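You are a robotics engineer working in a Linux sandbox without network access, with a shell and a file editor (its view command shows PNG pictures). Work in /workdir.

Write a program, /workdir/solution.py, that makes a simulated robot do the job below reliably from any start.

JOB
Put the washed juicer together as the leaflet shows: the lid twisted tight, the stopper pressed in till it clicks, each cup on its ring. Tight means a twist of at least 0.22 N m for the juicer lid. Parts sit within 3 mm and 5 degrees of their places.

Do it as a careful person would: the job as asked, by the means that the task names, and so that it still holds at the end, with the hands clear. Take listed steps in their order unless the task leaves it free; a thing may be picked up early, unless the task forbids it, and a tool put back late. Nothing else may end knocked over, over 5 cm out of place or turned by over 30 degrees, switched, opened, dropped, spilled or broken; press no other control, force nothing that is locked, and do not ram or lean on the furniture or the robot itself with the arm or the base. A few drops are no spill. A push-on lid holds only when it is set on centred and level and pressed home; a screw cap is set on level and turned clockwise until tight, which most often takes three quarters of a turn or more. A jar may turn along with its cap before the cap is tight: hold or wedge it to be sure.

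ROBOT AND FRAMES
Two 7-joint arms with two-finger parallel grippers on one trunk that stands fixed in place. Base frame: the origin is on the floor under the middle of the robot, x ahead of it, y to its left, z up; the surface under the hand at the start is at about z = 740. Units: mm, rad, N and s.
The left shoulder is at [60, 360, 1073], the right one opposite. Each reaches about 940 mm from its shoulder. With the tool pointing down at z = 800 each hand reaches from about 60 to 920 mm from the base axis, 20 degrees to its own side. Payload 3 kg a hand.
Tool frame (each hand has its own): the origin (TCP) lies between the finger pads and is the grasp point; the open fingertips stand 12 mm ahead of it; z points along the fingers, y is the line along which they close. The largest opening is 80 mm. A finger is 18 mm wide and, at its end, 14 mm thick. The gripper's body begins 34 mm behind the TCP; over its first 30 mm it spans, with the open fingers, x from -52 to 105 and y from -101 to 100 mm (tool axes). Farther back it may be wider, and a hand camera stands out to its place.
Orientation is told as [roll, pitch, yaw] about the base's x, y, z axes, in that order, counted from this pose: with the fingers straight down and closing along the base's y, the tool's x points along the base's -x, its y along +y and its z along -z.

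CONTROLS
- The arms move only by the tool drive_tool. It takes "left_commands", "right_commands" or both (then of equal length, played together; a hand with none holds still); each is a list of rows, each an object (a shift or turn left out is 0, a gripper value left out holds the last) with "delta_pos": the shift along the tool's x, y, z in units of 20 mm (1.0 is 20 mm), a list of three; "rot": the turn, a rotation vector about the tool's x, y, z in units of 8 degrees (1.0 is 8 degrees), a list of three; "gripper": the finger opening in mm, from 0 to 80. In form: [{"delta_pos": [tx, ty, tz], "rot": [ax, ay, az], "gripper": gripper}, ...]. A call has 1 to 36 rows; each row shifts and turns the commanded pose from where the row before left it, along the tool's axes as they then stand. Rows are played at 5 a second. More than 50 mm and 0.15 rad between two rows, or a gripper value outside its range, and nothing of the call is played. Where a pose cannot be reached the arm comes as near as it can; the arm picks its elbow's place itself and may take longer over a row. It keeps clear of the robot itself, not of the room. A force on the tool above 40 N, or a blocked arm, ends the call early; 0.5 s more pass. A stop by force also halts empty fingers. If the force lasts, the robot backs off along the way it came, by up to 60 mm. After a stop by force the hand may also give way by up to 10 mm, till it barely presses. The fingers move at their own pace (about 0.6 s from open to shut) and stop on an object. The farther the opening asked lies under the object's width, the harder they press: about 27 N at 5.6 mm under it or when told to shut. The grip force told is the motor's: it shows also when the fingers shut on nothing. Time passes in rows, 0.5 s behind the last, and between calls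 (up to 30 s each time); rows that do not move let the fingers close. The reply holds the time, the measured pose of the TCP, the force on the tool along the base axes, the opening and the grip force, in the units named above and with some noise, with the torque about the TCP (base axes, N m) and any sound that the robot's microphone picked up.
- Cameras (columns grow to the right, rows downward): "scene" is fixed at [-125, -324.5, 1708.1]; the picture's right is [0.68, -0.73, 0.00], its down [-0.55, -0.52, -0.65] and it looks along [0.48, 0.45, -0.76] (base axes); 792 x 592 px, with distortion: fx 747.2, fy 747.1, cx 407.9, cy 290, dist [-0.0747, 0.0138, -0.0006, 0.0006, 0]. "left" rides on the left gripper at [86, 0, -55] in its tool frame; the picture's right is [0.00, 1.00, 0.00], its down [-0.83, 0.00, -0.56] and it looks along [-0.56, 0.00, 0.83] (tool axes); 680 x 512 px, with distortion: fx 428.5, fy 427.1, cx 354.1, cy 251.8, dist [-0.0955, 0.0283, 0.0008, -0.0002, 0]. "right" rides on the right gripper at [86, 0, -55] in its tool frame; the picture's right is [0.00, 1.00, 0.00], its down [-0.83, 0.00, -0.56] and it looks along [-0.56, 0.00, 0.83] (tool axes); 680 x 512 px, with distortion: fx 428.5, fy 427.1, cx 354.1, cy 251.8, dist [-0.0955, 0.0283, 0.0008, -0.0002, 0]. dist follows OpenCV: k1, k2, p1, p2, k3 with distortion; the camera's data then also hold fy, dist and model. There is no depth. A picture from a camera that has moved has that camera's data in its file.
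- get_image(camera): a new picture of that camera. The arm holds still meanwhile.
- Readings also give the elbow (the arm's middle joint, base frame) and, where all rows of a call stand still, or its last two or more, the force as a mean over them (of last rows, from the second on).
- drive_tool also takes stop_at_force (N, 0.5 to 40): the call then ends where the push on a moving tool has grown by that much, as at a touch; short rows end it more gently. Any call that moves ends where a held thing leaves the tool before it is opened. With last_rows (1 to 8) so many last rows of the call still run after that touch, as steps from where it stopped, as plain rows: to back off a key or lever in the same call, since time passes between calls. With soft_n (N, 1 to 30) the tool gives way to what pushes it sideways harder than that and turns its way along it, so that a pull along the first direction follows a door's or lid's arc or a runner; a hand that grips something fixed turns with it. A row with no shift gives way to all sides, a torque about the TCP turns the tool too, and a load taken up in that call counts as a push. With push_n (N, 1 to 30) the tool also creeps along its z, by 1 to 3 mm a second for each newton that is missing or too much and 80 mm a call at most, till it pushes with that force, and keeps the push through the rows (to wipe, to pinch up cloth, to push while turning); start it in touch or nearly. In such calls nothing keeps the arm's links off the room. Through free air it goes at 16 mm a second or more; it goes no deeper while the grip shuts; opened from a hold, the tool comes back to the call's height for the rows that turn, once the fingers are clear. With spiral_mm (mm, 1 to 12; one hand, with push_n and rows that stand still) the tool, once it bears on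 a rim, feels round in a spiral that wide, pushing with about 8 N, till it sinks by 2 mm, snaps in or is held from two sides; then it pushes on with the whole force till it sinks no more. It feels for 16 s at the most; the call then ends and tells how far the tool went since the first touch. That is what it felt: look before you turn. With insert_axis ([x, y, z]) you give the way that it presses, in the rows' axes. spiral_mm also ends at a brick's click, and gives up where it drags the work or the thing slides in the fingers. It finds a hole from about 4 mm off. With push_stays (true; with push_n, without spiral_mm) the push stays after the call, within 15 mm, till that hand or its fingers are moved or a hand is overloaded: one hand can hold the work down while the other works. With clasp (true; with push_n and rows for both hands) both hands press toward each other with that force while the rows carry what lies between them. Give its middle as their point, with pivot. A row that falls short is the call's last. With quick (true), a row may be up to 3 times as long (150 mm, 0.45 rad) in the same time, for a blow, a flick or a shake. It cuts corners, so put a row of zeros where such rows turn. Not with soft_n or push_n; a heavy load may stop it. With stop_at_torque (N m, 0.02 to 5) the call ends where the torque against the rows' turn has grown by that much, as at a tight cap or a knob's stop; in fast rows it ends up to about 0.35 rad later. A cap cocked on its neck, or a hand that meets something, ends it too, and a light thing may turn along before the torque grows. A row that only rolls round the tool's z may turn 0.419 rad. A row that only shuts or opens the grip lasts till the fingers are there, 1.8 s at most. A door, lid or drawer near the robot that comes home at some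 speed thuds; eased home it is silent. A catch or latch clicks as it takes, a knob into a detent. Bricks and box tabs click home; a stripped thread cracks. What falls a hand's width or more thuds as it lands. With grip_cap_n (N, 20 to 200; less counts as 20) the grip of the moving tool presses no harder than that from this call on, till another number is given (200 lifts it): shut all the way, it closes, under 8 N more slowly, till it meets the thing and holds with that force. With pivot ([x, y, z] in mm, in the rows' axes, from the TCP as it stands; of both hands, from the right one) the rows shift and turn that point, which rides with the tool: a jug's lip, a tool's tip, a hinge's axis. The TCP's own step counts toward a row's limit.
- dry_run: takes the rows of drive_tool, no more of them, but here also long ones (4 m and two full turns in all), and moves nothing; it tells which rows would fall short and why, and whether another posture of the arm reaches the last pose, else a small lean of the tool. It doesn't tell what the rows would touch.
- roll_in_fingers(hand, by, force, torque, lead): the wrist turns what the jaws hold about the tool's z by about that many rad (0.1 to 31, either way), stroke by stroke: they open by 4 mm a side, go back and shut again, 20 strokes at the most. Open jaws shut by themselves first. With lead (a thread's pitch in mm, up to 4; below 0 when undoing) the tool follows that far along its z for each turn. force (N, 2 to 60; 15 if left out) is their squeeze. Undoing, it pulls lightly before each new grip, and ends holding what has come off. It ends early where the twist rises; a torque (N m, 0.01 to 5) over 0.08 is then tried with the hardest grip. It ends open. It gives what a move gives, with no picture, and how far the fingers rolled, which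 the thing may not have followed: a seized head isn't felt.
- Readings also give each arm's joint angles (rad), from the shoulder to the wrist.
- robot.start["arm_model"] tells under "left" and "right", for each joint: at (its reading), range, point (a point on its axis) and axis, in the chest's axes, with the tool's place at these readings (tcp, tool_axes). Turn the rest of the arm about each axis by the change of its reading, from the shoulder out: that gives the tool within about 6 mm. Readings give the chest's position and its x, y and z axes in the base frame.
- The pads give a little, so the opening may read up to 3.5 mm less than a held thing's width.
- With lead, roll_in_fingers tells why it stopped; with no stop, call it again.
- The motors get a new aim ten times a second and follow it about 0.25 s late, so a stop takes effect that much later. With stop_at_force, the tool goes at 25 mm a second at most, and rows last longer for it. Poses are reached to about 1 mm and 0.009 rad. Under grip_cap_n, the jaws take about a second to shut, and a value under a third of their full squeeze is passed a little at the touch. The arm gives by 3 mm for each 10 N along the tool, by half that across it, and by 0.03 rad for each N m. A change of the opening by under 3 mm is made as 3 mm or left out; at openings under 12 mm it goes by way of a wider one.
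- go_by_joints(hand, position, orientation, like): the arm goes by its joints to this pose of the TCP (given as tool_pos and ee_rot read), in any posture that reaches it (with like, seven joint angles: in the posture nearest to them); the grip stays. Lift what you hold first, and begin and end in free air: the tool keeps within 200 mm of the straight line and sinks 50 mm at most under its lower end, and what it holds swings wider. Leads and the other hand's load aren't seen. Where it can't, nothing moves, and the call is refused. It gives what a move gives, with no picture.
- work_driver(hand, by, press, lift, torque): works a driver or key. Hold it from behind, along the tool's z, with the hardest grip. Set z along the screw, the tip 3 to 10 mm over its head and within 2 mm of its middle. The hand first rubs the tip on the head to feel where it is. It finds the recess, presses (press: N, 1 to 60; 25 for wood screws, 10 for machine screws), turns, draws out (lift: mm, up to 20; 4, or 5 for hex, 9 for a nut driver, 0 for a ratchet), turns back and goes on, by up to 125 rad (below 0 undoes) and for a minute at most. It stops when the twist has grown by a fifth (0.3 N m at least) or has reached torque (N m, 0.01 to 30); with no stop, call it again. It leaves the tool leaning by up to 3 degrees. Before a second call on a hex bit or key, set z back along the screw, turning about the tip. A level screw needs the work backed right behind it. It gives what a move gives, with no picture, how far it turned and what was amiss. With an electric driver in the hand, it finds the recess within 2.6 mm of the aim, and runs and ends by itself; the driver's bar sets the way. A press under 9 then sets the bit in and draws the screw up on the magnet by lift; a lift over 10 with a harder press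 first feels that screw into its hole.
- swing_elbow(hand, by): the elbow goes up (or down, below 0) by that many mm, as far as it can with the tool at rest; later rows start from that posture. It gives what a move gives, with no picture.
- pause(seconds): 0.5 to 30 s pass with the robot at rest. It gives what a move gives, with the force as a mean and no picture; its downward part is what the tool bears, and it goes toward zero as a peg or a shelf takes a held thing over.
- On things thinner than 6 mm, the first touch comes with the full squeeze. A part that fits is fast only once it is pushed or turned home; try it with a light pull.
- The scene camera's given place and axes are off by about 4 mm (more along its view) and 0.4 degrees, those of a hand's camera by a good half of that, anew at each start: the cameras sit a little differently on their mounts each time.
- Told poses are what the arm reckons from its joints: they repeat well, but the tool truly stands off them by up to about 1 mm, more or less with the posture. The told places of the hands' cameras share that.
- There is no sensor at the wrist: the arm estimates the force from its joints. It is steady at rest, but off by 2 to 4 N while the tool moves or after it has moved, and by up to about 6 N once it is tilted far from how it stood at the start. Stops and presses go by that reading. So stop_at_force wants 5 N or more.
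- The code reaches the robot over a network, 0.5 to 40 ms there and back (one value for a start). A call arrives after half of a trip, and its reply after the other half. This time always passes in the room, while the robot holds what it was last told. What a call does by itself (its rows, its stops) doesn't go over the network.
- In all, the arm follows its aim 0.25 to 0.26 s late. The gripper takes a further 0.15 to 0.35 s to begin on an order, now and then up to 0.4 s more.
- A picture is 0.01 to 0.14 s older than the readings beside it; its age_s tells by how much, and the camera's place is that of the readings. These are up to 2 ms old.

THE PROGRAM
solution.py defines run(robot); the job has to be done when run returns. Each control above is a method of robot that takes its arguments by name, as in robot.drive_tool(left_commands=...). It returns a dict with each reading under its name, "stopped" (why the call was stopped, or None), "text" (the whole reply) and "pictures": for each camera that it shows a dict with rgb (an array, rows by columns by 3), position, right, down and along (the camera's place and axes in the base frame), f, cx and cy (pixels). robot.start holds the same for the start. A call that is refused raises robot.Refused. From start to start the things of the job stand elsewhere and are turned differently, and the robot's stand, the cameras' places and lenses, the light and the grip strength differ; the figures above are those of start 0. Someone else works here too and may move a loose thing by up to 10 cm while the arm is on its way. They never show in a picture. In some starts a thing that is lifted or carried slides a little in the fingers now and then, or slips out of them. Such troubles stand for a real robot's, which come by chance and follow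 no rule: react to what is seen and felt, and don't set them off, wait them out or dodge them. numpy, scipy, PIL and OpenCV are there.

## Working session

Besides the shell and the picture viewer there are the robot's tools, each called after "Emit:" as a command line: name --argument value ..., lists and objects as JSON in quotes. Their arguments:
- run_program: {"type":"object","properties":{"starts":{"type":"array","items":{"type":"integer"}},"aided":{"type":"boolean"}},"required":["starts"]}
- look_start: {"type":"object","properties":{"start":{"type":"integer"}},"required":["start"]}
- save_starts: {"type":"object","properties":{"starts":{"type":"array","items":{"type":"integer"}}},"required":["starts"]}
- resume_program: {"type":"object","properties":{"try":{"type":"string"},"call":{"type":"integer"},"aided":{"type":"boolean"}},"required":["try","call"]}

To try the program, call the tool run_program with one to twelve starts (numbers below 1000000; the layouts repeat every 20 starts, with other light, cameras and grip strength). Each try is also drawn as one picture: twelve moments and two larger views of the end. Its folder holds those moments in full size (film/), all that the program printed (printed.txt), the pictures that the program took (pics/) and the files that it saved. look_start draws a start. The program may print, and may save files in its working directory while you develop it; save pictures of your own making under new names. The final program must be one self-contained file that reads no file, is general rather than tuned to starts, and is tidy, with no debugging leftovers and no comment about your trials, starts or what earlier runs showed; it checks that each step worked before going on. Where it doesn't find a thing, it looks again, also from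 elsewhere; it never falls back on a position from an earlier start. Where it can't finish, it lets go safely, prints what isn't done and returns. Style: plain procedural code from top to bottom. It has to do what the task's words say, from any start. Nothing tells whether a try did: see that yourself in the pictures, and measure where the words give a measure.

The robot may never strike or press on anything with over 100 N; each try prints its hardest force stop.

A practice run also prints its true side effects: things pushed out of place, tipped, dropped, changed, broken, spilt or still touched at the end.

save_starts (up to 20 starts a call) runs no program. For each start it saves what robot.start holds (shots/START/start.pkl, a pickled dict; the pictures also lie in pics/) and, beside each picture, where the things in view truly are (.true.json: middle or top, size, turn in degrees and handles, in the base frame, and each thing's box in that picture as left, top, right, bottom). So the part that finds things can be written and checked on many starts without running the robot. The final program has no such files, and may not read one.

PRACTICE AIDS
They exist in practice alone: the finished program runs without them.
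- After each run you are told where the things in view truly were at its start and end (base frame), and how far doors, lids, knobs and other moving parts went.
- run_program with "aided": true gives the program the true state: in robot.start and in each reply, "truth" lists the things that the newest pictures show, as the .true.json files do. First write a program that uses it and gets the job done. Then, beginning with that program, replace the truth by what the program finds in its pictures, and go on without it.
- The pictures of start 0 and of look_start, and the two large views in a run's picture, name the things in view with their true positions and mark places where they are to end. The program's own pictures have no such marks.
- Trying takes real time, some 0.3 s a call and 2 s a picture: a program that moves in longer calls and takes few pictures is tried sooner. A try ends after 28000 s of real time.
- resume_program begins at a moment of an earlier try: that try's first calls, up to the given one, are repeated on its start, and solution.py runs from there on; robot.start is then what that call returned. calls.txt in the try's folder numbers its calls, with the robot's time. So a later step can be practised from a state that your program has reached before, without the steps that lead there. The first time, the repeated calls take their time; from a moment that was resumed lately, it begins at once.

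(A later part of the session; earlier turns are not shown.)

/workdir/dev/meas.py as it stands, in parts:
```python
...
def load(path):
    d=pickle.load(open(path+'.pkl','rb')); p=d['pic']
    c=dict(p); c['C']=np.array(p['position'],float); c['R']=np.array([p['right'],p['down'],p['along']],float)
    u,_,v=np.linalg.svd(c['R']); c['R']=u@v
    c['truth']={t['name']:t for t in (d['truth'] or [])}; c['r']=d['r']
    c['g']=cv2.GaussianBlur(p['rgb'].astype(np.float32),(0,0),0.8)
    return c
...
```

```bash
cd /workdir && cat src/e_arms.py src/f_plan.py
```

```text
# ---------------------------------------------------------------- arms

SIDE = {'left': 1, 'right': -1}
OTHER = {'left': 'right', 'right': 'left'}
PARKED = {hand: np.array([480, 360 * SIDE[hand], 1260, 0, 0, 0.0]) for hand in HANDS}
JOINT_LOW = np.array([-2.7, -1.6, -1.0, 0.2, -2.7, 0.12, -3.5])
JOINT_HIGH = np.array([2.7, 1.6, 1.0, 3.02, 2.7, 3.0, 1.93])


def posture(hand, poses):
    """Joint angles, wrist and elbow for poses of a hand, with the elbow up, and the arm's stretch."""
    side, axes = SIDE[hand], tool_axes(poses.reshape(-1, 6)).reshape(*poses.shape[:-1], 3, 3)
    shoulder, z = np.array([60, 360 * side, 1073.0]), axes[..., 2]
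    upper, fore = np.hypot(316, 82.5), np.hypot(384, 82.5)

    def angle(a, b, about):
        return np.arctan2((np.cross(a, b) * about).sum(-1), (a * b).sum(-1))

    def swung(by):
        return np.sin(by)[..., None] * out + np.cos(by)[..., None] * UP

    flange = poses[..., :3] - 207 * z
    along = unit((flange - shoulder) * [1, 1, 0]) - 0.5 * UP
    for _ in range(8):
        offset = unit(along - (along * z).sum(-1, keepdims=True) * z)
        wrist = flange - 88 * offset
        stretch, out = np.linalg.norm(wrist - shoulder, axis=-1), unit((wrist - shoulder) * [1, 1, 0])
        dip = np.arccos((wrist - shoulder)[..., 2] / stretch)
        rise = dip - np.arccos(np.clip((upper ** 2 + stretch ** 2 - fore ** 2) / (2 * upper * stretch), -1, 1))
        fall = dip + np.arccos(np.clip((fore ** 2 + stretch ** 2 - upper ** 2) / (2 * fore * stretch), -1, 1))
        fall += np.arctan2(82.5, 384)
        along = swung(fall)
    lean = rise - np.arctan2(82.5, 316)
    joints = np.stack([-side * np.arctan2(out[..., 1], out[..., 0]), lean, 0 * lean, fall - lean,
                       -side * angle(np.cross(UP, out), unit(np.cross(along, z)), along),
                       np.arccos(np.clip((along * z).sum(-1), -1, 1)),
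                       wrap(np.pi / 4 - side * angle(offset, -axes[..., 0], z)) - np.pi / 4], -1)
    return joints, wrist, shoulder + upper * swung(rise), stretch


def strain(hand, poses):
    """A cost for poses that are near the end of the arm's range; infinite beyond it."""
    joints, _, _, stretch = posture(hand, poses)
    room = np.minimum(joints - JOINT_LOW, JOINT_HIGH - joints).min(-1)
    cost = 0.03 * np.maximum(stretch - 640, 0) ** 2 + 600 * np.maximum(0.35 - room, 0) ** 2
    return np.where((room > 0) & (stretch < 712), cost, np.inf)


def unwound(hand, poses):
    """The same poses with the yaw counted within the range of the wrist."""
    poses = np.array(poses, float)
    middle = np.arctan2(poses[..., 1] - 360 * SIDE[hand], poses[..., 0] - 60) - SIDE[hand] * np.pi / 4
    poses[..., 5] = middle + wrap(poses[..., 5] - middle)
    return poses


def moved(pose, offset):
    return pose + np.append(offset, [0, 0, 0])


def pose_from(hand, tool):
    return unwound(hand, [*tool[:3, 3], *Rotation.from_matrix(tool[:3, :3] @ TOOL_DOWN).as_euler('xyz')])


def act(control, **arguments):
    reply = getattr(state['robot'], control)(**arguments)
    if 'left_tool_pos' in reply:
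        state['readings'] = reply
        state['snapped'] |= 'heard: snap' in reply['text']
    return reply


def reading(hand, name):
    return state['readings'][hand + '_' + name]


def pose_of(hand):
    return unwound(hand, [*reading(hand, 'tool_pos'), *reading(hand, 'ee_rot')])


def between(a, b, step, turn):
    count = int(max(np.linalg.norm((b - a)[:3]) / step, np.linalg.norm((b - a)[3:]) / turn)) + 1
    return np.linspace(a, b, count + 1)


def rows_through(hand, poses, step=40.0, turn=0.13):
    """Rows that lead from where the hand is through the poses, with a halt at each corner."""
    rows, last = [], pose_of(hand)
    for pose in poses:
        way = between(last, pose, step, turn)
        axes = tool_axes(way)
        rows += [{}] if rows else []
        for i in range(len(way) - 1):
            rows.append({'delta_pos': ((way[i + 1] - way[i])[:3] @ axes[i] / 20).tolist(),
                         'rot': (Rotation.from_matrix(axes[i].T @ axes[i + 1]).as_rotvec() / (8 * DEG)).tolist()})
        last = pose
    return rows


def move(hand, *poses, step=40.0, turn=0.13, **options):
    """Moves through the poses in straight lines; gives the last reply."""
    rows = rows_through(hand, poses, step, turn)
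    for first in range(0, len(rows), 36):
        reply = act('drive_tool', **{hand + '_commands': rows[first:first + 36]}, **options)
        if reply['stopped'] or 'out of reach' in reply['text']:
            break
    return reply


def feel(hand, pose, step=5.0, force=6.0):
    """Moves slowly toward a pose till something is touched; gives the way that is left. As the force
    reading is noisy, a stop counts as a touch only if a second push gets no farther."""
    left = np.inf
    for _ in range(5):
        stopped = move(hand, pose, step=step, stop_at_force=force)['stopped']
        before, left = left, np.linalg.norm((pose - pose_of(hand))[:3])
        if not stopped or left < 4.5 or before - left < 1.5:
            break
    check_hold(hand)
    return left


def nudge(hand, up):
    """Raises the aim of the hand, or lowers it; against something that gives a steady push."""
    return act('drive_tool', **{hand + '_commands': rows_through(hand, [moved(pose_of(hand), up * UP)], 15) + [{}]})


def check_hold(hand):
    if hand in held and (reading(hand, 'grip_width') < 1.2 or reading(hand, 'finger_force') < 1.5):
        name, inside = held.pop(hand)
        state['lost'][name] = (tool_frame(pose_of(hand)) @ inside)[:3, 3]
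        raise Trouble('the %s is not in the %s hand' % (name, hand))


def set_grip(hand, opening):
    if abs(reading(hand, 'grip_width') - opening) > 1:
        act('drive_tool', **{hand + '_commands': [{'gripper': float(opening)}]})


def look(hand):
    picture = act('get_image', camera=hand)['pictures'][hand]
    return make_view(picture, hand, tool_frame(pose_of(hand)), reading(hand, 'grip_width'))


# ---------------------------------------------------------------- keeping clear

def balls(hand, poses, opening, load=None):
    """Centres and radii of balls that enclose the hand, its forearm and its load, a (name, place in the tool)."""
    parts = [(x, side * (opening / 2 + y), z, r) for x in (-3, 3) for side in (1, -1)
             for z, y, r in ((5, 7, 7), (-2, 7, 7), (-9, 8, 8), (-17, 11, 10), (-26, 14, 12))]
    parts += [(x, y, -46, 12) for x in (-10, 10) for y in np.linspace(-91, 91, 13)]
    parts += [(0, y, -78, 33) for y in np.linspace(-73, 73, 5)]
    parts += [(-38, 0, -60, 20), (88, 0, -64, 23), (55, 0, -82, 14), (0, -60, -127, 36),
              (0, 0, -135, 50), (0, 0, -175, 54), (0, 0, -207, 64)]
    if load:
        skin = SHAPES[load[0]]['skin']
        parts += [(*point, 2) for point in carry(load[1], skin[::len(skin) // 90 + 1])]
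    parts = np.array(parts, float)
    _, wrist, elbow, _ = posture(hand, poses)
    arm = wrist[:, None] + np.linspace(0, 1, 6)[:, None] * (elbow - wrist)[:, None]
    centres = poses[:, None, :3] + np.einsum('pij,bj->pbi', tool_axes(poses), parts[:, :3])
    return np.concatenate([centres, arm], 1), np.append(parts[:, 3], [64] * 6)


def clearance(hand, poses, opening, things, other, load=None):
    """For each pose: the room to the table, the other arm and each thing, and how far the hand
    sticks out of the area in which the things were found, beyond which there may be walls."""
    centres, radii = balls(hand, poses, opening, load)
    theirs, their_radii = balls(OTHER[hand], other[None], 80)
    mine, large = radii > 15, their_radii > 15
    apart = np.linalg.norm(centres[:, mine, None] - theirs[0, large], axis=-1) - radii[mine, None] - their_radii[large]
    room = [(centres[..., 2] - radii).min(1) - TABLE, apart.min((1, 2)) - 10]
    for name, place in things:
        points = local(place, centres)
        gaps = np.linalg.norm(points - SHAPES[name]['middle'], axis=-1) - SHAPES[name]['reach']
        near = gaps < radii + 30
        gaps[near] = gap(name, points[near])
        room.append((gaps - radii).min(1))
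    left, right, back = state['area']
    beyond = np.maximum.reduce([centres[..., 1] - left, right - centres[..., 1], centres[..., 0] - back]) + radii
    return np.stack(room, 1), np.maximum(beyond.max(1), 0)


def routes(hand, goal):
    """Clear ways to a pose, each up or down, across, and up or down, the best first. Those that come
    near the other arm or stick out of the work area are left till last."""
    start = pose_of(hand)
    around = (reading(hand, 'grip_width'), scene(), pose_of(OTHER[hand]), held.get(hand))
    ends, stuck_out = clearance(hand, np.array([start, goal]), *around)
    hubs = [(start + goal)[:2] / 2, [480, 200 * SIDE[hand]], [0.5 * min(start[0], goal[0]) + 180, (start + goal)[1] / 2]]
    choices, doubtful = [], []
    for z in [start[2], goal[2], *np.arange(min(start[2], goal[2], 980) + 20, 1200, 30)]:
        a, b = moved(start, (z - start[2]) * UP), moved(goal, (z - goal[2]) * UP)
        bends = [[a, np.append(hub, a[2:]), np.append(hub, last[2:]), last] for hub in hubs for last in (b, np.maximum(b, goal))]
        for way in [[a, b]] + bends:
            length = sum(np.linalg.norm((q - p)[:3]) for p, q in zip([start, *way], [*way, goal]))
            choices.append((length + 0.2 * abs(z - 1020) + 40 * len(way), way))
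    for _, way in sorted(choices, key=lambda choice: choice[0]):
        legs = [between(start, way[0], 15, 1), np.vstack([between(p, q, 15, 0.12) for p, q in zip(way, way[1:])]),
                between(way[-1], goal, 15, 1)]
        poses = np.vstack(legs)
        if not np.isfinite(strain(hand, poses[len(legs[0]):])).all() or abs(np.diff(posture(hand, poses)[0], axis=0)).max() > 0.6:
            continue
        room, beyond = clearance(hand, poses, *around)
        across = np.append(110, np.full(room.shape[1] - 1, 12))
        short = (np.repeat([np.minimum(ends[0], 2) - 1.5, across, np.minimum(ends[1], 2) - 1.5], list(map(len, legs)), 0) - room).max(0)
        doubt = max(short[1], beyond.max() - stuck_out.max() - 8)
        corners = [start, *way, goal]
        corners = [q for p, q in zip(corners, corners[1:]) if abs(q - p).max() > 1e-6] or [goal]
        if np.delete(short, 1).max() <= 0:
            if doubt <= 0:
                yield corners
            elif doubt < 60:
                doubtful.append((doubt, corners))
    yield from [corners for _, corners in sorted(doubtful, key=lambda entry: entry[0])]


def in_reach(hand, poses):
    rows = [row for row in rows_through(hand, poses, 150, 0.5) if row]
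    return 'fall short' not in state['robot'].dry_run(**{hand + '_commands': rows[:36]})['text']


def travel(hand, goal):
    """Takes a hand to a pose by a clear way."""
    goal = unwound(hand, goal)
    for _, way in zip(range(12), routes(hand, goal)):
        if in_reach(hand, way):
            reply = move(hand, *way)
            check_hold(hand)
            if reply['stopped'] or np.linalg.norm((pose_of(hand) - goal)[:3]) > 12:
                raise Trouble('the %s hand was stopped on its way' % hand)
            return
    raise Trouble('no clear way for the %s hand' % hand)


def park(hand):
    """Takes a hand out of the way, and sets its elbow upright if that has wandered."""
    pose = PARKED[hand]
    if abs(pose_of(hand) - pose).max() > 5:
        travel(hand, pose)
    if abs(reading(hand, 'joint angles')[2]) > 0.35 and hand not in held:
        act('go_by_joints', hand=hand, position=pose[:3].tolist(), orientation=[0, 0, 0], like=posture(hand, pose)[0].tolist())


# ---------------------------------------------------------------- choosing hands and grips

def grip(z, wide, loose, out=0.0, shut=0.0, pitch=0):
    """How a part is held: the TCP is z over its foot and, on a wall, out from its axis. The fingers
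    come wide apart, are told to shut, and let go by opening to loose."""
    return dict(z=z, wide=wide, loose=loose, out=out, shut=shut, pitch=pitch)


GRIPS = {
    'bowl': grip(40, 28, 14, out=48.25),
    'seal': grip(18, 54, 39, shut=32.5),
    'cage': grip(60.5, 24, 14, out=43.4),
    'strainer': grip(68.5, 24, 14, out=37.8),
    'auger': grip(72, 45, 40),
    'lid': grip(81, 72, 70),
    'gate': grip(35, 48, 40, pitch=-15),
    'stopper': grip(25, 44, 38, pitch=-15),
    'hopper': grip(50.5, 25, 16, out=42.25),
    'pusher': grip(82, 50, 42),
    'pulp cup': grip(63, 80, 76, pitch=55),
    'juice cup': grip(63, 80, 76, pitch=55),
}
SPARE_PITCHES = (-40, -30, -20, -10, 0, 10, 20, 30)

# In the order of the leaflet: the part on which it sits, its x and z there, the height over its seat
# at which it is clear of everything, and the one at which it is about to enter a narrow fit.
SEATS = {
    'bowl': ('motor', 0, 95, 60, 14),
    'seal': ('motor', 0, 95.3, 65, 36),
    'cage': ('bowl', 0, 4, 75, 52),
    'strainer': ('bowl', 0, 4, 85, 22),
    'auger': ('motor', 0, 108, 85, 30),
    'lid': ('bowl', 0, 40, 75, 17),
    'gate': ('bowl', 82.5, 13, 50, 22),
    'stopper': ('bowl', -90, 18, 45, 16),
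    'hopper': ('lid', 0, 83, 45, 17),
    'pusher': ('lid', 0, 52.5, 100, 50),
    'pulp cup': ('motor', 100, 6.3, 30, 4),
    'juice cup': ('motor', -100, 6.3, 30, 4),
}


def seat(name):
    base, x, z = SEATS[name][:3]
    return (where[base] if base in state['built'] else seat(base)) @ frame([x, 0, z])


def scene_at(name):
    """The other things as they will stand when it is the turn of this part."""
    earlier = list(SEATS)[:list(SEATS).index(name)]
    return [(other, seat(other) if other in earlier and other not in state['built'] else place) for other, place in scene(name)]


def way_for(purpose, name, pose):
    """The poses by which a hand comes to 'take' a part, to 'leave' it on the table or to 'seat' it.
    Cups slide in from the side, under the outlets."""
    if purpose == 'take':
        return [moved(pose, -75 * tool_axes(pose)[:, 2]), pose]
    high, low = [moved(pose, lift * UP) for lift in (SEATS[name][3:] if purpose == 'seat' else (45, 12))]
    if purpose == 'seat' and 'cup' in name:
        return [moved(high, 55 * heading(pose[5])), moved(low, 55 * heading(pose[5])), low, pose]
    return [high, low, pose]


def rate(purpose, hand, name, poses, things):
    """A cost for each pose: for strain, for lack of room, and for reaching across."""
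    ways = np.array([[moved(way[0], 40 * UP), *way] for way in [way_for(purpose, name, pose) for pose in poses]])
    ways = np.concatenate([ways, (ways[:, 1:] + ways[:, :-1]) / 2], 1)
    opening = GRIPS[name]['wide' if purpose == 'take' else 'loose']
    room, beyond = clearance(hand, ways.reshape(-1, 6), opening, things, PARKED[OTHER[hand]])
    room, beyond = room.reshape(*ways.shape[:2], -1).min(1), beyond.reshape(ways.shape[:2]).max(1)
    weights = [0.3, 1] + [0.2 if other == name else 1 for other, _ in things]
    costs = strain(hand, ways).max(1) + np.maximum(16 - room, 0) ** 2 @ weights + 4 * beyond
    costs += 4 * wrap(poses[:, 5]) ** 2 + 0.002 * np.maximum(-SIDE[hand] * poses[:, 1], 0) ** 2
    return np.where(room.min(1) > (-1 if purpose == 'seat' else 2), costs, np.inf)


def options(purpose, name, place, things, spare=False):
    """The cost and the best pose for each way to hold a part at a place, by (hand, pitch, side, turn).
    Spare holds serve only to move a part on the table."""
    hold, period, x = GRIPS[name], SHAPES[name]['period'], SEATS[name][1]
    holds = [(pitch, side, turn) for pitch in (SPARE_PITCHES if spare else [hold['pitch']])
             for side in ((1, -1) if hold['out'] else [0]) for turn in range(0, 360, 180 if name == 'gate' and not spare else 15)]
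    found = {}
    for hand in HANDS:
        poses = np.array([[*place[:3, 3] + (hold['z'] + (2.5 if spare and pitch else 0)) * UP, 0, pitch * DEG, yaw_of(place) + turn * DEG]
                          for pitch, _, turn in holds])
        poses[:, :3] += hold['out'] * np.array(holds)[:, 1:2] * tool_axes(poses)[:, :, 1]
        poses = unwound(hand, poses)
        costs = rate(purpose, hand, name, poses, things + [(name, place)]) + spare * 100 * poses[:, 4] ** 2
        if name == 'gate':
            costs += 200 * wrap(poses[:, 5] - yaw_of(place), np.pi / 2) ** 2
        if purpose == 'seat':
            best_yaw = yaw_of(place) + ((0 if x * hold['pitch'] > 0 else np.pi) if x else np.pi / 2)
            costs += 60 * wrap(poses[:, 5] - best_yaw, 2 * np.pi if x else np.pi) ** 2
        for (pitch, side, turn), cost, pose in zip(holds, costs, poses):
            key = (hand, pitch, side, turn % round(period / DEG) if period else 0)
            cost += 150 * state['failed'].count((name, key))
            if cost < found.get(key, (np.inf,))[0]:
                found[key] = (cost, pose)
    return found


def cheapest(takes, seats=None):
    """The cheapest hold to take a part that, if seats are given, also serves to seat it; or None."""
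    costs = {key: takes[key][0] + (seats[key][0] if seats else 0) for key in takes if seats is None or key in seats}
    return min(costs, key=costs.get) if costs else None


def free_spots(name):
    """Places on the table, among the places where the things were found, the roomiest first."""
    hull = state['table']
    (x0, y0), (x1, y1) = hull.min(0), hull.max(0)
    spots = np.array([(x, y, TABLE) for x in np.arange(x0, x1, 25) for y in np.arange(y0, y1, 25)
                      if cv2.pointPolygonTest(hull, (float(x), float(y)), False) > 0])
    room = np.min([gap(other, local(place, spots + 3 * UP)) for other, place in scene(name)], 0) - SHAPES[name]['radius']
    rank = np.minimum(room, 70) - 0.03 * np.linalg.norm(spots[:, :2] - [450, 0], axis=1)
    return [spots[k] for k in np.argsort(-rank) if room[k] > 20]


def plan_to_leave(hand):
    """A place on the table from which the load of a hand can go on to its seat, and the pose to leave it there."""
    name, inside = held[hand]
    later, plans = scene_at(name), []
    seats = options('seat', name, seat(name), later)
    for spot in free_spots(name)[:160:2]:
        places = [upright(spot, yaw) for yaw in np.arange(0, 360, 15) * DEG]
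        poses = np.array([pose_from(hand, place @ np.linalg.inv(inside)) for place in places])
        costs = rate('leave', hand, name, poses, scene())
        for k in np.argsort(costs)[:12:3] if SHAPES[name]['period'] else [costs.argmin()]:
            takes = options('take', name, places[k], later) if costs[k] < np.inf else {}
            key = cheapest(takes, seats)
            if key:
                plans.append((costs[k] + takes[key][0] + seats[key][0], places[k], poses[k]))
        if len(plans) > 11:
            break
    if not plans:
        raise Trouble('no room on the table for the ' + name)
    return min(plans, key=lambda plan: plan[0])[1:]
```

```bash
cd /workdir && cat src/g_look.py
```

```text
# ---------------------------------------------------------------- looking round

# Where the left hand looks from, as x, y, pitch and yaw in degrees; the right hand mirrors it.
STATIONS = [(560, 330, 0, 70), (640, 340, 0, 0), (640, 340, 22, 0), (450, 340, 28, 0),
            (450, 120, 28, 0), (640, 120, 22, 0), (640, 120, 0, 0), (560, 260, 0, -90)]
LOOK_HEIGHT = 1085
LOW, HIGH = np.array([230, -480]), np.array([1000, 740])
SURE, SEEN = 0.42, 0.25


def look_from(hand, pose):
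    park(OTHER[hand])
    set_grip(hand, 80)
    travel(hand, pose)
    return look(hand)


def sweep():
    """Pictures of the whole table."""
    return [look_from(hand, [x, SIDE[hand] * y, LOOK_HEIGHT, 0, pitch * DEG, SIDE[hand] * yaw * DEG])
            for hand in HANDS for x, y, pitch, yaw in STATIONS]


def views_of(point):
    """Pictures of a point from up to three sides, from as near as is safe."""
    hand, stations = 'left' if point[1] > 0 else 'right', []
    for yaw in np.arange(-135, 136, 45) * DEG:
        poses = unwound(hand, [[*(point - ahead * (z - 700) * heading(yaw))[:2], z, 0, pitch * DEG, yaw]
                               for pitch, ahead in ((-10, 0.6), (0, 0.4), (22, 0.08)) for z in (940, 1010, LOOK_HEIGHT)])
        room, beyond = clearance(hand, poses, 80, scene(), PARKED[OTHER[hand]])
        costs = np.where(room.min(1) > 25, strain(hand, poses) + 4 * beyond + 0.3 * poses[:, 2] + 10 * yaw ** 2, np.inf)
        stations.append((costs.min(), yaw, poses[costs.argmin()]))
    chosen = sorted([station for station in stations if station[0] < np.inf], key=lambda station: station[0])[:3]
    return [look_from(hand, pose) for _, _, pose in sorted(chosen, key=lambda station: station[1])]


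def find(name, near):
    """Looks for a part on the table: round a point first, then all over."""
    where.pop(name, None)
    state['lost'][name] = near
    views = views_of(near)
    quality, place = search(views, name, near[:2] - 150, near[:2] + 150) if views else (0, None)
    if quality < SURE:
        views += sweep()
        quality, place = search(views, name, LOW, HIGH)
    if quality < SEEN:
        raise Trouble('the %s is not to be seen' % name)
    where[name] = place
    del state['lost'][name]


def survey():
    """Finds all things, and from them the true places of the cameras and the room there is to work in."""
    views, doubtful = sweep(), []
    for name in list(SHAPES)[:-1]:
        quality, place = search(views, name, LOW, HIGH, 3.0 if name in ('motor', 'leaflet') else 1.5)
        if name == 'motor':
            if quality < SEEN:
                raise Trouble('the motor is not to be seen')
            ways_round = [place, place @ upright([0, 0, 0], np.pi)]
            results = [fit(views, [(name, place)], [], on_table(name)) for place in ways_round]
            k = np.argmax([merit(result) for result in results])
            where[name] = results[k]['motion'] @ ways_round[k]
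            calibrate(views, [name])
        elif quality > SEEN or name in SEATS:
            where[name] = place
        if name in SEATS and quality < SURE:
            doubtful.append(name)
    for _ in range(2):
        calibrate(views, [name for name in where if name != 'leaflet' and name not in doubtful])
    for name in doubtful:
        find(name, where[name][:3, 3])
    skin = np.vstack([carry(place, SHAPES[name]['skin']) for name, place in scene()])
    state['area'] = (max(skin[:, 1].max() + 25, 470), min(skin[:, 1].min() - 25, -470), skin[:, 0].max() + 25)
    state['table'] = cv2.convexHull(np.array([place[:2, 3] for _, place in scene()], np.float32))[:, 0]


def surroundings(*without):
    """All things but the named ones, with those in the hands."""
    loads = [(name, tool_frame(pose_of(hand)) @ inside) for hand, (name, inside) in held.items() if name not in without]
    return scene(*without) + loads


def best_fit(view, name, place, spreads, pivot=None):
    """Fits a thing within each spread in turn; a later, wider one has to fit clearly better.
    Gives the thing's place and how well the view bears it out."""
    best = (place, -1.0)
    for spread in spreads:
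        result = fit([view], [(name, place)], surroundings(name), spread, pivot)
        if merit(result) > best[1] + 0.06:
            best = (result['motion'] @ place, merit(result))
    return best


def see_load(hand, view):
    """Measures how a part sits in the fingers."""
    name, inside = held[hand]
    turn, axes = bool(SHAPES[name]['period']), upright([0, 0, 0], pose_of(hand)[5])[:3, :3]
    along = 2.5 if GRIPS[name]['out'] and not turn else 1.2
    spreads = [freedom([along, 0.8, 0.8], [0.7, 0.7, 3 * turn], axes), freedom([4, 1.5, 5], [4, 8, 8 * turn], axes)]
    place, quality = best_fit(view, name, view['tool'] @ inside, spreads, view['tool'][:3, 3])
    if quality > SEEN:
        held[hand] = (name, np.linalg.inv(view['tool']) @ place)


def see_seat(name, view):
    """Measures where the seat of a part is."""
    base = SEATS[name][0]
    old, turn = where[base], 2.0 if base == 'bowl' else 0.2 if base == 'motor' else 0
    place, quality = best_fit(view, base, old, [freedom([1, 1, 0.5], [0, 0, turn]), freedom([4, 4, 0.5], [0, 0, 2 * turn])])
    if quality > SEEN:
        where[base] = upright([*place[:2, 3], old[2, 3]], yaw_of(place))
    return seat(name)
```

```bash
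cd /workdir && cat src/h_job.py
```

```text
# ---------------------------------------------------------------- taking and putting

def settle(hand, pose):
    """Makes a short move to a pose, and a second one if the arm has stuck short of it."""
    for _ in range(2):
        if np.linalg.norm((pose - pose_of(hand))[:3]) > 0.35 or abs(pose - pose_of(hand))[3:].max() > 0.008:
            move(hand, pose, step=15)
    check_hold(hand)


def centre_on(hand, name, pose):
    """Looks at a part that is to be taken, and moves the pose for that with it."""
    old = where[name]
    place, quality = best_fit(look(hand), name, old, [on_table(name, 2.0, 2.0), on_table(name, 7.0, 8.0)])
    if quality < SEEN:
        state['lost'][name] = where.pop(name)[:3, 3]
        raise Trouble('the %s is not where it was' % name)
    where[name] = upright([*place[:2, 3], old[2, 3]], yaw_of(place))
    return pose_from(hand, where[name] @ np.linalg.inv(old) @ tool_frame(pose))


def take(name, key, pose):
    hand, hold = key[0], GRIPS[name]
    state['failed'].append((name, key))
    park(OTHER[hand])
    set_grip(hand, hold['wide'])
    travel(hand, way_for('take', name, pose)[0])
    pose = centre_on(hand, name, pose)
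    move(hand, moved(pose, -45 * tool_axes(pose)[:, 2]), step=15, stop_at_force=10)
    if feel(hand, pose) > 3.5:
        raise Trouble('something is in the way to the ' + name)
    pose = centre_on(hand, name, pose)
    settle(hand, pose)
    act('drive_tool', **{hand + '_commands': [{'gripper': hold['shut']}, {}]})
    held[hand] = (name, np.linalg.inv(tool_frame(pose_of(hand))) @ where.pop(name))
    check_hold(hand)
    move(hand, moved(pose, 30 * UP), step=12)
    check_hold(hand)
    state['failed'].pop()


def aim(hand, place, pose):
    """The pose, near the given one, in which the hand holds its load upright at a place."""
    name, inside = held[hand]
    yaw, period = yaw_of(tool_frame(pose) @ inside), SHAPES[name]['period']
    yaw += wrap(yaw_of(place) - yaw, period) if period else 0
    return pose_from(hand, upright(place[:3, 3], yaw) @ np.linalg.inv(inside))


def let_go(hand, way):
    """Opens the fingers and backs off along the way by which the load came."""
    name, inside = held.pop(hand)
    where[name] = tool_frame(pose_of(hand)) @ inside
    act('drive_tool', **{hand + '_commands': [{'gripper': float(GRIPS[name]['loose'])}]})
    offset = (pose_of(hand) - way[-1]) * [1, 1, 0, 1, 1, 1]
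    back = way[:1] if len(way) == 3 else way[1::-1]
    move(hand, *[pose + offset for pose in back], step=15, stop_at_force=12)


def set_aside(hand):
    """Puts the load of a hand down on the table."""
    name = held[hand][0]
    place, pose = plan_to_leave(hand)
    travel(hand, way_for('leave', name, pose)[0])
    see_load(hand, look(hand))
    pose = aim(hand, place, pose)
    move(hand, way_for('leave', name, pose)[1], step=15, stop_at_force=10)
    feel(hand, moved(pose, -3 * UP), step=2.5)
    let_go(hand, way_for('leave', name, pose))
    where[name] = upright([*where[name][:2, 3], TABLE], yaw_of(where[name]))
    centre_on(hand, name, pose)


def spare_take(name, things):
    """The cost, hold and pose of the easiest way to take a part from among the things."""
    takes = options('take', name, where[name], things, spare=True)
    key = cheapest(takes)
    return (takes[key][0], key, takes[key][1]) if key else (np.inf, None, None)


def move_on_table(name):
    _, key, pose = spare_take(name, scene(name))
    if not key:
        raise Trouble('no hand can get at the ' + name)
    take(name, key, pose)
    set_aside(key[0])


def fetch(name):
    """Takes a part so that it can go on its seat, after moving it on the table if it is hard to get at.
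    Gives the hand and its pose for the seat."""
    for tries in range(3):
        takes, seats = options('take', name, where[name], scene(name)), options('seat', name, seat(name), scene(name))
        key = cheapest(takes, seats)
        if key and (tries or takes[key][0] < 180 or takes[key][0] < spare_take(name, scene(name))[0] + 180):
            take(name, key, takes[key][1])
            return key[0], seats[key][1]
        move_on_table(name)
    raise Trouble('no hand can bring the %s to its seat' % name)


def line_up(hand, name, pose):
    """Sees the load and its seat in one picture; gives the pose that brings them together."""
    view = look(hand)
    see_load(hand, view)
    return aim(hand, see_seat(name, view), pose)


def height_of_load(hand):
    name, inside = held[hand]
    return (tool_frame(pose_of(hand)) @ inside)[2, 3] - seat(name)[2, 3]


def turn_in_auger(hand):
    """Turns the auger under a light push till it drops on to the hexagon of the shaft."""
    for _ in range(24):
        if height_of_load(hand) < 8:
            return
        act('drive_tool', **{hand + '_commands': [{'rot': [0, 0, 1 / 6]}] * 3}, push_n=5)
        check_hold(hand)


def lower(hand, name, pose):
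    """Lets the load down on to its seat; where it catches, lifts it and tries a little to one side."""
    for attempt in range(7):
        way = way_for('seat', name, line_up(hand, name, pose))
        aside = 0.9 * heading(pose[5] + attempt * np.pi / 2) * (attempt > 1)
        pose = moved(way[-1], aside)
        settle(hand, moved(way[-2], aside))
        for lift in np.arange(way[-2][2] - pose[2] - 8, 0, -16):
            if feel(hand, moved(pose, lift * UP), step=2.5) > 2:
                break
        else:
            feel(hand, moved(pose, -3 * UP), step=2.5)
        if name == 'auger' and 8 < height_of_load(hand) < 17:
            turn_in_auger(hand)
            pose = np.append(pose[:3], pose_of(hand)[3:])
            feel(hand, moved(pose, -3 * UP), step=2.5)
        if height_of_load(hand) < (6.5 if name == 'lid' else 3):
            return way_for('seat', name, pose)
        move(hand, moved(pose_of(hand), (way[-2] - pose_of(hand))[2] * UP), step=10)
        check_hold(hand)
    raise Trouble('the %s does not go on to its seat' % name)


def screw_lid(hand):
    """Turns the lid clockwise, stroke by stroke, till the twist stays well over what is asked."""
    first_yaw = pose_of(hand)[5]
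    for _ in range(8):
        top = pose_of(hand)[2]
        for _ in range(6):
            reply = act('drive_tool', **{hand + '_commands': [{'rot': [0, 0, 0.42]}] * 6}, push_n=5, stop_at_torque=0.4)
            check_hold(hand)
            for _ in range(6 if reply['stopped'] else 0):
                act('drive_tool', **{hand + '_commands': [{'rot': [0, 0, 0.19]}, {}, {}]})
                if reading(hand, 'wrist_torque')[2] > 0.55:
                    return move(hand, pose_of(hand) + [0, 0, 0, 0, 0, 1 * DEG])
            if not np.isfinite(strain(hand, pose_of(hand) - [0, 0, 0, 0, 0, 40 * DEG])):
                break
        set_grip(hand, GRIPS['lid']['loose'])
        move(hand, np.append(pose_of(hand)[:5], first_yaw), turn=0.4)
        set_grip(hand, 0)
    raise Trouble('the lid does not get tight')


def check_seated(hand, name):
    """Looks at a part that has been let go, and notes where it sits."""
    view = look(hand)
    ideal, period = see_seat(name, view), SHAPES[name]['period']
    turn = 2.0 * bool(period)
    spreads = [freedom([1.2, 1.2, 0.7], [0.5, 0.5, turn]), freedom([4, 4, 5], [5, 5, 2 * turn])]
    place, quality = best_fit(view, name, ideal, spreads, carry(ideal, SHAPES[name]['middle']))
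    if quality < SEEN:
        state['lost'][name] = where.pop(name)[:3, 3]
        raise Trouble('the %s is not on its seat' % name)
    where[name] = upright(place[:3, 3], yaw_of(place))
    if np.linalg.norm((place - ideal)[:3, 3]) > 3 or tilt_of(place) > 5 * DEG or abs(wrap(yaw_of(place) - yaw_of(ideal))) > 5 * DEG:
        raise Trouble('the %s does not sit right' % name)
    where[name][2, 3] = ideal[2, 3]


def touch_top(hand, name, pose):
    """Comes down with the fingertips on to a part that is on its seat; gives how high its top is felt."""
    axes = tool_axes(pose)
    edge = 12 * axes[:, 2] - 9 * np.sign(round(axes[2, 0], 1)) * axes[:, 0]
    pose = np.append(where[name][:3, 3] + SHAPES[name]['height'] * UP - edge, pose[3:])
    travel(hand, moved(pose, 25 * UP))
    settle(hand, moved(pose, 12 * UP))
    feel(hand, moved(pose, -4 * UP), step=2.5)
    return (pose_of(hand) - pose)[2]


def press_seal(hand, pose):
    """Pushes the seal down its shaft, which stands between the fingers."""
    set_grip(hand, 21)
    where['seal'] = seat('seal')
    touch_top(hand, 'seal', pose)
    nudge(hand, -3)
    high = pose_of(hand)[2] - 12 - where['seal'][2, 3] - SHAPES['seal']['height']
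    nudge(hand, 60)
    if high > 3:
        raise Trouble('the seal does not go down')


def press_stopper():
    """Presses the stopper till it snaps in, while the other hand holds the far side of the bowl down."""
    presser = 'left' if where['stopper'][1, 3] > where['gate'][1, 3] else 'right'
    holder, state['snapped'] = OTHER[presser], False
    for hand, name in ((presser, 'stopper'), (holder, 'gate')):
        inward = (where['bowl'] - where[name])[:2, 3]
        pose = unwound(hand, [*where[name][:3, 3], 0, -15 * DEG, np.arctan2(inward[1], inward[0])])
        set_grip(hand, 0)
        if abs(touch_top(hand, name, pose)) > 4:
            raise Trouble('the top of the %s is not felt where it should be' % name)
    nudge(holder, -1)
    depth = 0
    while not state['snapped'] and depth < 16 and reading(presser, 'ft_force')[2] < 34:
        nudge(presser, -1.5)
        depth += 1.5
    nudge(presser, depth + 25)
    nudge(holder, 25)
    if not state['snapped']:
        raise Trouble('the stopper does not click')


def put_on(name):
    hand, pose = fetch(name)
    travel(hand, way_for('seat', name, pose)[0])
    way = way_for('seat', name, line_up(hand, name, pose))
    settle(hand, way[0])
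    for step in way[1:-1]:
        if feel(hand, step) > 3:
            raise Trouble('something is in the way of the ' + name)
    way = lower(hand, name, way[-1])
    if name == 'lid':
        screw_lid(hand)
    let_go(hand, way)
    if name == 'seal':
        press_seal(hand, way[-1])
    check_seated(hand, name)
    state['built'].append(name)


def make_room(name):
    """Moves a part out from where the juicer, as it grows, would shut it in."""
    then = spare_take(name, scene_at(name))[0]
    if then > 200 and spare_take(name, scene(name))[0] < then - 200:
        move_on_table(name)


def recover():
    """Gets the hands up and empty, and finds what has gone missing."""
    for hand in HANDS:
        if pose_of(hand)[2] < 1100:
            move(hand, moved(pose_of(hand), 60 * UP), step=15, stop_at_force=12)
    for hand in list(held):
        set_aside(hand)
    for name in list(state['lost']):
        find(name, state['lost'][name])


def persist(step, *arguments):
    """Does a step, and after a mishap does it again; tells whether it worked."""
    for attempt in range(5):
        try:
            if attempt:
                recover()
            step(*arguments)
            return True
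        except (Trouble, state['robot'].Refused) as trouble:
            print('Trouble:', trouble)
    return False


def run(robot):
    state.update(robot=robot, readings=robot.start, area=(470, -470, 900), built=['motor'], failed=[], lost={}, snapped=False)
    steps = [(survey,)] + [(make_room, name) for name in SEATS]
    for name in SEATS:
        steps += [(put_on, name)] + [(press_stopper,)] * (name == 'stopper')
    done = all(persist(*step) for step in steps)
    for hand in HANDS:
        persist(park, hand)
    print('The juicer is put together.' if done else 'Not done: ' + ', '.join(name for name in SEATS if name not in state['built']))
```

```bash
cd /workdir && cat dev/wrap.py dev/build.py dev/rv.py dev/t10.py; ls; ls runs 2>/dev/null | tail -5
```

```text
# ================= development wrapper
import pickle as _pk, copy as _cp, time as _tm, traceback as _tb
_FULL={'motor':'juicer motor','leaflet':'juicer leaflet','block':'stopper block','hopper':'feed hopper','bowl':'juicer bowl','seal':'shaft seal','gate':'pulp gate','stopper':'spout stopper','auger':'juicer auger','cage':'sweeper cage','strainer':'juice strainer','lid':'juicer lid','pulp cup':'pulp cup','pusher':'food pusher','juice cup':'juice cup'}
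_D=dict(T={},n=0,looks=[],log=open('log.txt','w'),snaps={})
def _L(*a): print('%4d %6.1f'%(_D['n'],state['readings'].get('time',0)),*a,file=_D['log'],flush=True)
def _snap(): return _cp.deepcopy(dict(where=where,held=held,mount=mount,state={k:v for k,v in state.items() if k not in('robot','readings')}))
def _act(control,**k):
    _D['n']+=1
    r=_act0(control,**k)
    for t in r.get('truth') or []: _D['T'][t['name']]=dict(t,n=_D['n'])
    if control=='get_image':
        h=k['camera']; p=r['pictures'][h]
        _D['looks'].append(dict(n=_D['n'],hand=h,pose=pose_of(h),opening=reading(h,'grip_width'),pic={a:b for a,b in p.items() if a!='rgb'},truth=r.get('truth'),other=pose_of(OTHER[h]),**_snap()))
    else:
        ex=' | '.join(l for l in r['text'].split('\n') if not l.startswith(('time','left_','right_','chest','left joints','right joints','truth')))
        for h in HANDS:
            if h+'_commands' in k or k.get('hand')==h:
                p=pose_of(h); _L('     .',h[0],len(k.get(h+'_commands',[])),p[:3].round(1).tolist(),(p[3:]/DEG).round(1).tolist(),'F',r[h+'_ft_force'],'Tz',r[h+'_wrist_torque'][2],'w',r[h+'_grip_width'],r[h+'_finger_force'],'j3',r[h+'_joint angles'][2],ex[:150])
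    return r
_act0=act; act=_act
_in_reach0=in_reach
def in_reach(h,p):
    _D['n']+=1; r=_in_reach0(h,p)
    if not r: _L('   dry run refused',h,[q.round(1).tolist() for q in p])
    return r
def _true(name,place):
    t=_D['T'].get(_FULL.get(name))
    if not t or place is None: return ''
    c=carry(place,np.array([-2.7,-3.3,0] if name=='bowl' else [0,0,0.])+SHAPES[name]['height']/2*UP); per=SHAPES[name]['period']
    return 'ERR %s yaw %.1f truetilt %s age %d'%((c-t['centre']).round(1).tolist(),wrap(yaw_of(place)-t['yaw']*DEG,per)/DEG if per else 0,t['tilt'],_D['n']-t['n'])
_best_fit0=best_fit
def best_fit(view,name,place,spreads,pivot=None):
    r=_best_fit0(view,name,place,spreads,pivot)
    _L('   fit',name,'q %.2f'%r[1],'moved',(r[0]-place)[:3,3].round(1).tolist(),'yaw %.1f'%(wrap(yaw_of(r[0])-yaw_of(place))/DEG),'tilt %.1f'%(tilt_of(r[0])/DEG),_true(name,r[0]))
    return r
_search0=search
def search(views,name,*a):
    r=_search0(views,name,*a); _L('   search',name,'q %.2f'%r[0],None if r[1] is None else r[1][:2,3].round(1).tolist(),_true(name,r[1])); return r
def _trace(fn):
    f=globals()[fn]
    def g(*a,**k):
        _L(fn,*[x for x in a if isinstance(x,(str,tuple))])
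        try: return f(*a,**k)
        except Trouble as e: _L('!!!',fn,e); raise
    g.__name__=fn; globals()[fn]=g
for _f in _TRACE: _trace(_f)
_persist0=persist
def _save(): _pk.dump(dict(looks=_D['looks'],snaps=_D['snaps']),open('dbg.pkl','wb'))
def persist(step,*a):
    tag=' '.join([step.__name__,*a])
    if _D.get('skip'):
        if tag!=_D['skip']: return True
        _D['skip']=None; s=_RESUME_STATE; where.update(s['where']); held.update(s['held']); mount.update(s['mount']); state.update(s['state'])
        if 'left_tool_pos' not in state['readings']: act('pause',seconds=0.5)
    if tag==_STOP: raise SystemExit
    _D['snaps'][tag]=dict(_snap(),n=_D['n']); _L('=====',tag,'cpu %.0f'%_tm.process_time())
    r=_persist0(step,*a); _save(); return r
_run0=run
def run(robot):
    _D['skip']=_RESUME
    try: _run0(robot)
    except SystemExit: print('stopped at',_STOP)
    except Exception: print(_tb.format_exc()[-900:])
    finally: _save()
    print('calls',_D['n'],'looks',len(_D['looks']),'cpu %.0f'%_tm.process_time())
"""build.py [final] | [stop=TAG] [resume=RUN:TAG]"""
import sys,glob,pickle
src=''.join(open(f).read() for f in sorted(glob.glob('/workdir/src/[a-z]_*.py')))
o=dict(a.split('=',1) for a in sys.argv[1:] if '=' in a)
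if 'final' not in sys.argv:
    src+="\n_TRACE=[f for f in 'take set_aside move_on_table line_up lower turn_in_auger screw_lid let_go press_seal check_seated touch_top recover find travel stand_up'.split() if f in globals()]\n_STOP=%r\n"%o.get('stop')
    if 'resume' in o:
        run,tag=o['resume'].split(':'); d=glob.glob('/workdir/runs/%s*'%run)[0]; s=pickle.load(open(d+'/dbg.pkl','rb'))['snaps'][tag]
        src+='import pickle\n_RESUME=%r\n_RESUME_STATE=pickle.loads(%r)\n'%(tag,pickle.dumps(s)); print('resume',d,'call',s['n'])
    else: src+='_RESUME=None\n'
    src+=open('/workdir/dev/wrap.py').read()
open('/workdir/solution.py','w').write(src.rstrip()+'\n'); compile(src,'s','exec'); print(len(src.split('\n')),'lines')
"""views from a logged run"""
import vt
from vt import *
exec(''.join(open(f).read() for f in sorted(glob.glob('/workdir/src/[e-z]_*.py'))), vars(vt))
from vt import *
_C={}
def rundir(r): return glob.glob('/workdir/runs/%s*'%r)[0]
def dbg(r):
    if r not in _C: _C[r]=pickle.load(open(rundir(r)+'/dbg.pkl','rb'))
    return _C[r]
def restore(L):
    import copy
    where.clear(); where.update(copy.deepcopy(L['where'])); held.clear(); held.update(copy.deepcopy(L['held'])); mount.clear(); mount.update(L['mount']); state.update(copy.deepcopy(L['state']))
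def lv(r,n):
    Ls=dbg(r)['looks']; k=[i for i,L in enumerate(Ls) if L['n']==n][0]; L=Ls[k]; restore(L); h=L['hand']
    state['readings']={}
    for hh,p in ((h,L['pose']),(OTHER[h],L['other'])): state['readings'].update({hh+'_tool_pos':list(p[:3]),hh+'_ee_rot':list(p[3:]),hh+'_grip_width':L['opening']})
    fs=sorted(glob.glob(rundir(r)+'/pics/*.png'),key=lambda f:int(f.split('/')[-1].split('_')[0])); fs=[f for f in fs if not f.split('/')[-1].startswith('000')]
    pic=dict(L['pic'],rgb=cv2.imread(fs[k])[:,:,::-1].copy())
    v=make_view(pic,h,tool_frame(L['pose']),L['opening']); v.update(pic=pic,truth=truths(L['truth'] or []),raw={t['name']:t for t in L['truth'] or []},name='%s:%d'%(r,n),n=n)
    return v
def show(v,name,size=460,place=None,**k):
    if place is None: place=v['tool']@held[v['hand']][1] if v['hand'] in held and held[v['hand']][0]==name else where[name]
    return draw(v,[(name,place)],surroundings(name),size,**k)
def plain(v,size=620):
    im=(255*(undist(v)/255.)**0.75).astype(np.uint8)[::-1,::-1,::-1]; im=cv2.resize(im,None,fx=size/680,fy=size/680); cv2.putText(im,v['name'],(3,14),0,0.5,(0,255,255),1); return im
from rv import *
ims=[]
for n in (85,114,117,134):
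    try: v=lv('016_start28',n)
    except IndexError: print([L['n'] for L in dbg('016_start28')['looks']][:40]); continue
    ims+=[plain(v,500),show(v,'seal',400)]
sheet(ims)
data
dev
dump.py
dump2.py
pics
runs
shots
solution.py
src
start0
013_start0
014_start0
015_start0
016_start20
016_start28
```

```bash
cd /workdir && cat dev/vt.py; grep -n "seal" runs/016_start28/log.txt | head -40; python - <<'E'
import json,glob
for t in json.load(open(sorted(glob.glob('shots/0/pics/*scene*.true.json')+glob.glob('shots/0/*scene*.true.json'))[0])) if True else []:
    print(t)
E
```

```text
import sys, glob, pickle, time, os
import numpy as np, cv2
exec(''.join(open(f).read() for f in sorted(glob.glob('/workdir/src/[a-d]_*.py'))), globals())
FULL={'motor':'juicer motor','leaflet':'juicer leaflet','block':'stopper block','hopper':'feed hopper','bowl':'juicer bowl','seal':'shaft seal','gate':'pulp gate','stopper':'spout stopper','auger':'juicer auger','cage':'sweeper cage','strainer':'juice strainer','lid':'juicer lid','pulp cup':'pulp cup','pusher':'food pusher','juice cup':'juice cup'}
def true_place(n,t):
    T=upright([t['centre'][0],t['centre'][1],t['foot_top_z'][0]],t['yaw']*DEG)
    if n=='bowl': T[:3,3]=carry(T,np.array([2.7,3.3,0]))
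    return T
def truths(T):
    if isinstance(T,list): T={t['name']:t for t in T}
    return {n:true_place(n,T[f]) for n,f in FULL.items() if f in T}
def loadview(path,hand=None,told=False):
    d=pickle.load(open(path+'.pkl','rb')); p=d['pic']; r=d['r'] or {}
    C=np.array(p['position'],float); R=np.array([p['right'],p['down'],p['along']],float); u,_,v=np.linalg.svd(R); cam=frame(C,(u@v).T)
    if hand is None:
        hand=min(HANDS,key=lambda h:np.linalg.norm(np.array(r[h+'_tool_pos'])-C))
    if hand+'_tool_pos' in r and not told: tool=tool_frame(np.array(list(r[hand+'_tool_pos'])+list(r[hand+'_ee_rot'])))
    else: tool=cam@np.linalg.inv(LENS)
    v=make_view(p,hand,tool,r.get(hand+'_grip_width',80)); v['pic']=p; v['truth']=truths(d['truth'] or []); v['name']=path.split('/')[-1]; v['told']=cam; v['r']=r
    return v
def undist(v):
    p=v['pic']; return cv2.undistort(p['rgb'],v['lens'],np.array(p['dist']))
def draw(v,group,others=[],size=460,edges=True,gain=0.7,full=False):
    m=expected(v,group,others,np.zeros(3)); im=(255*(undist(v)/255.)**gain).astype(np.uint8)[:,:,::-1]
    pts=m['pixels']
    if len(pts)==0 or full: lo=np.zeros(2,int); hi=v['size']
    else: lo=np.maximum(pts.min(0)-14,0).astype(int); hi=np.minimum(pts.max(0)+14,v['size']).astype(int)
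    k=size/max(hi-lo)
    im=cv2.resize(im[lo[1]:hi[1],lo[0]:hi[0]],None,fx=k,fy=k,interpolation=cv2.INTER_CUBIC)
    if edges:
        for p in ((v['points']-lo+.5)*k).astype(int):
            if 0<=p[0]<im.shape[1] and 0<=p[1]<im.shape[0]: im[p[1],p[0]]=(255,255,0)
    if len(pts):
        ap=misses(m,np.zeros((1,6)))[1][0]/m['slack']
        for p,a in zip((pts-lo+.5)*k-.5,ap): cv2.circle(im,(int(p[0]*8),int(p[1]*8)),9,(0,255,0) if a<1.2 else (255,0,255),-1,cv2.LINE_AA,3)
    im=im[::-1,::-1].copy(); cv2.putText(im,v['name'],(3,14),0,0.5,(0,255,255),1)
    return im
def sheet(ims,name='a',W=1900):
    rows=[];cur=[];w=0
    for i in ims:
        if w+i.shape[1]>W and cur: rows.append(cur);cur=[];w=0
        cur.append(i);w+=i.shape[1]
    rows.append(cur)
    W=max(sum(i.shape[1] for i in r) for r in rows)
    out=np.zeros((sum(max(i.shape[0] for i in r) for r in rows),W,3),np.uint8);y=0
    for r in rows:
        x=0
        for i in r: out[y:y+i.shape[0],x:x+i.shape[1]]=i;x+=i.shape[1]
        y+=max(i.shape[0] for i in r)
    cv2.imwrite('/workdir/pics/'+name+'.png',out)
def mount0():
    m=pickle.load(open('/workdir/dev/mount0.pkl','rb'))
    for h in HANDS:
        a=np.array([m[h[0]+str(i)] for i in range(6)]); mount[h]=frame(a[:3],Rotation.from_rotvec(-a[3:]/1000).as_matrix())
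43:  52   51.3    search seal q 0.69 [477.9, 171.8] ERR [-1.1, -0.2, -1.8] yaw 0.0 truetilt 0 age 0
54:  52   51.3 ===== make_room seal cpu 78
101:  78  116.7 ===== put_on seal cpu 82
102:  78  116.7 take seal ('left', 0, 0, 0)
106:  82  120.9    fit seal q 0.73 moved [-0.5, 0.1, 0.4] yaw 0.0 tilt 0.0 ERR [-0.9, -0.3, 0.4] yaw 0.0 truetilt 0 age 0
109:  85  125.1    fit seal q 0.35 moved [0.6, 0.6, 0.2] yaw 0.0 tilt 0.0 ERR [-0.3, 0.3, 0.2] yaw 0.0 truetilt 0 age 0
112:  87  127.7 !!! take the seal is not in the left hand
115:  88  130.6 find seal
123:  98  138.9    search seal q 0.74 [478.1, 171.4] ERR [-0.9, -0.6, 1.1] yaw 0.0 truetilt 0 age 0
124:  98  138.9 take seal ('right', 0, 0, 0)
130: 104  151.0    fit seal q 0.71 moved [-0.1, 1.1, -0.0] yaw 0.0 tilt 0.0 ERR [-1.0, 0.5, 1.1] yaw 0.0 truetilt 0 age 0
133: 107  155.4    fit seal q 0.36 moved [-0.4, -0.7, -0.2] yaw 0.0 tilt 0.0 ERR [-1.4, -0.1, 0.9] yaw 0.0 truetilt 0 age 0
140: 113  162.5 line_up right seal
141: 114  162.5    fit seal q 0.14 moved [1.2, 0.0, -0.3] yaw -0.0 tilt 0.5 ERR [-0.7, -0.6, 0.1] yaw 0.0 truetilt 2 age 0
145: 116  165.2 lower right seal
146: 116  165.2 line_up right seal
147: 117  165.2    fit seal q 0.13 moved [1.4, -0.2, -0.4] yaw 0.0 tilt 0.9 ERR [0.2, -0.4, -0.4] yaw 0.0 truetilt 2 age 0
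157: 124  176.2 press_seal right
159: 125  177.3 touch_top right seal
168: 133  185.6 check_seated right seal
170: 134  185.6    fit seal q 0.22 moved [-0.7, 0.0, 0.9] yaw 0.0 tilt 0.2 ERR [-0.9, -0.5, 0.2] yaw 0.0 truetilt 0 age 0
171: 134  185.6 !!! check_seated the seal is not on its seat
174: 135  188.9 find seal
183: 146  203.1    search seal q 0.07 [734.5, 13.5] ERR [78.5, -83.5, -96.1] yaw 0.0 truetilt 0 age 0
219: 197  253.8    search seal q 0.20 [648.9, 685.5] ERR [-7.1, 588.5, -96.0] yaw 0.0 truetilt 0 age 0
220: 197  253.8 !!! find the seal is not to be seen
221: 197  253.8 !!! recover the seal is not to be seen
224: 198  259.4 find seal
234: 210  274.1    search seal q 0.08 [731.4, 160.4] ERR [75.4, 63.4, -96.1] yaw 0.0 truetilt 0 age 0
269: 260  321.2    search seal q 0.15 [762.3, 667.6] ERR [106.3, 570.6, -96.1] yaw 0.0 truetilt 0 age 0
270: 260  321.2 !!! find the seal is not to be seen
271: 260  321.2 !!! recover the seal is not to be seen
274: 261  326.8 find seal
283: 272  340.2    search seal q 0.05 [570.0, -9.3] ERR [-86.0, -106.3, -96.1] yaw 0.0 truetilt 0 age 0
318: 322  387.0    search seal q 0.13 [681.0, 673.3] ERR [25.0, 576.3, -96.0] yaw 0.0 truetilt 0 age 0
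319: 322  387.0 !!! find the seal is not to be seen
320: 322  387.0 !!! recover the seal is not to be seen
time_s
things
```

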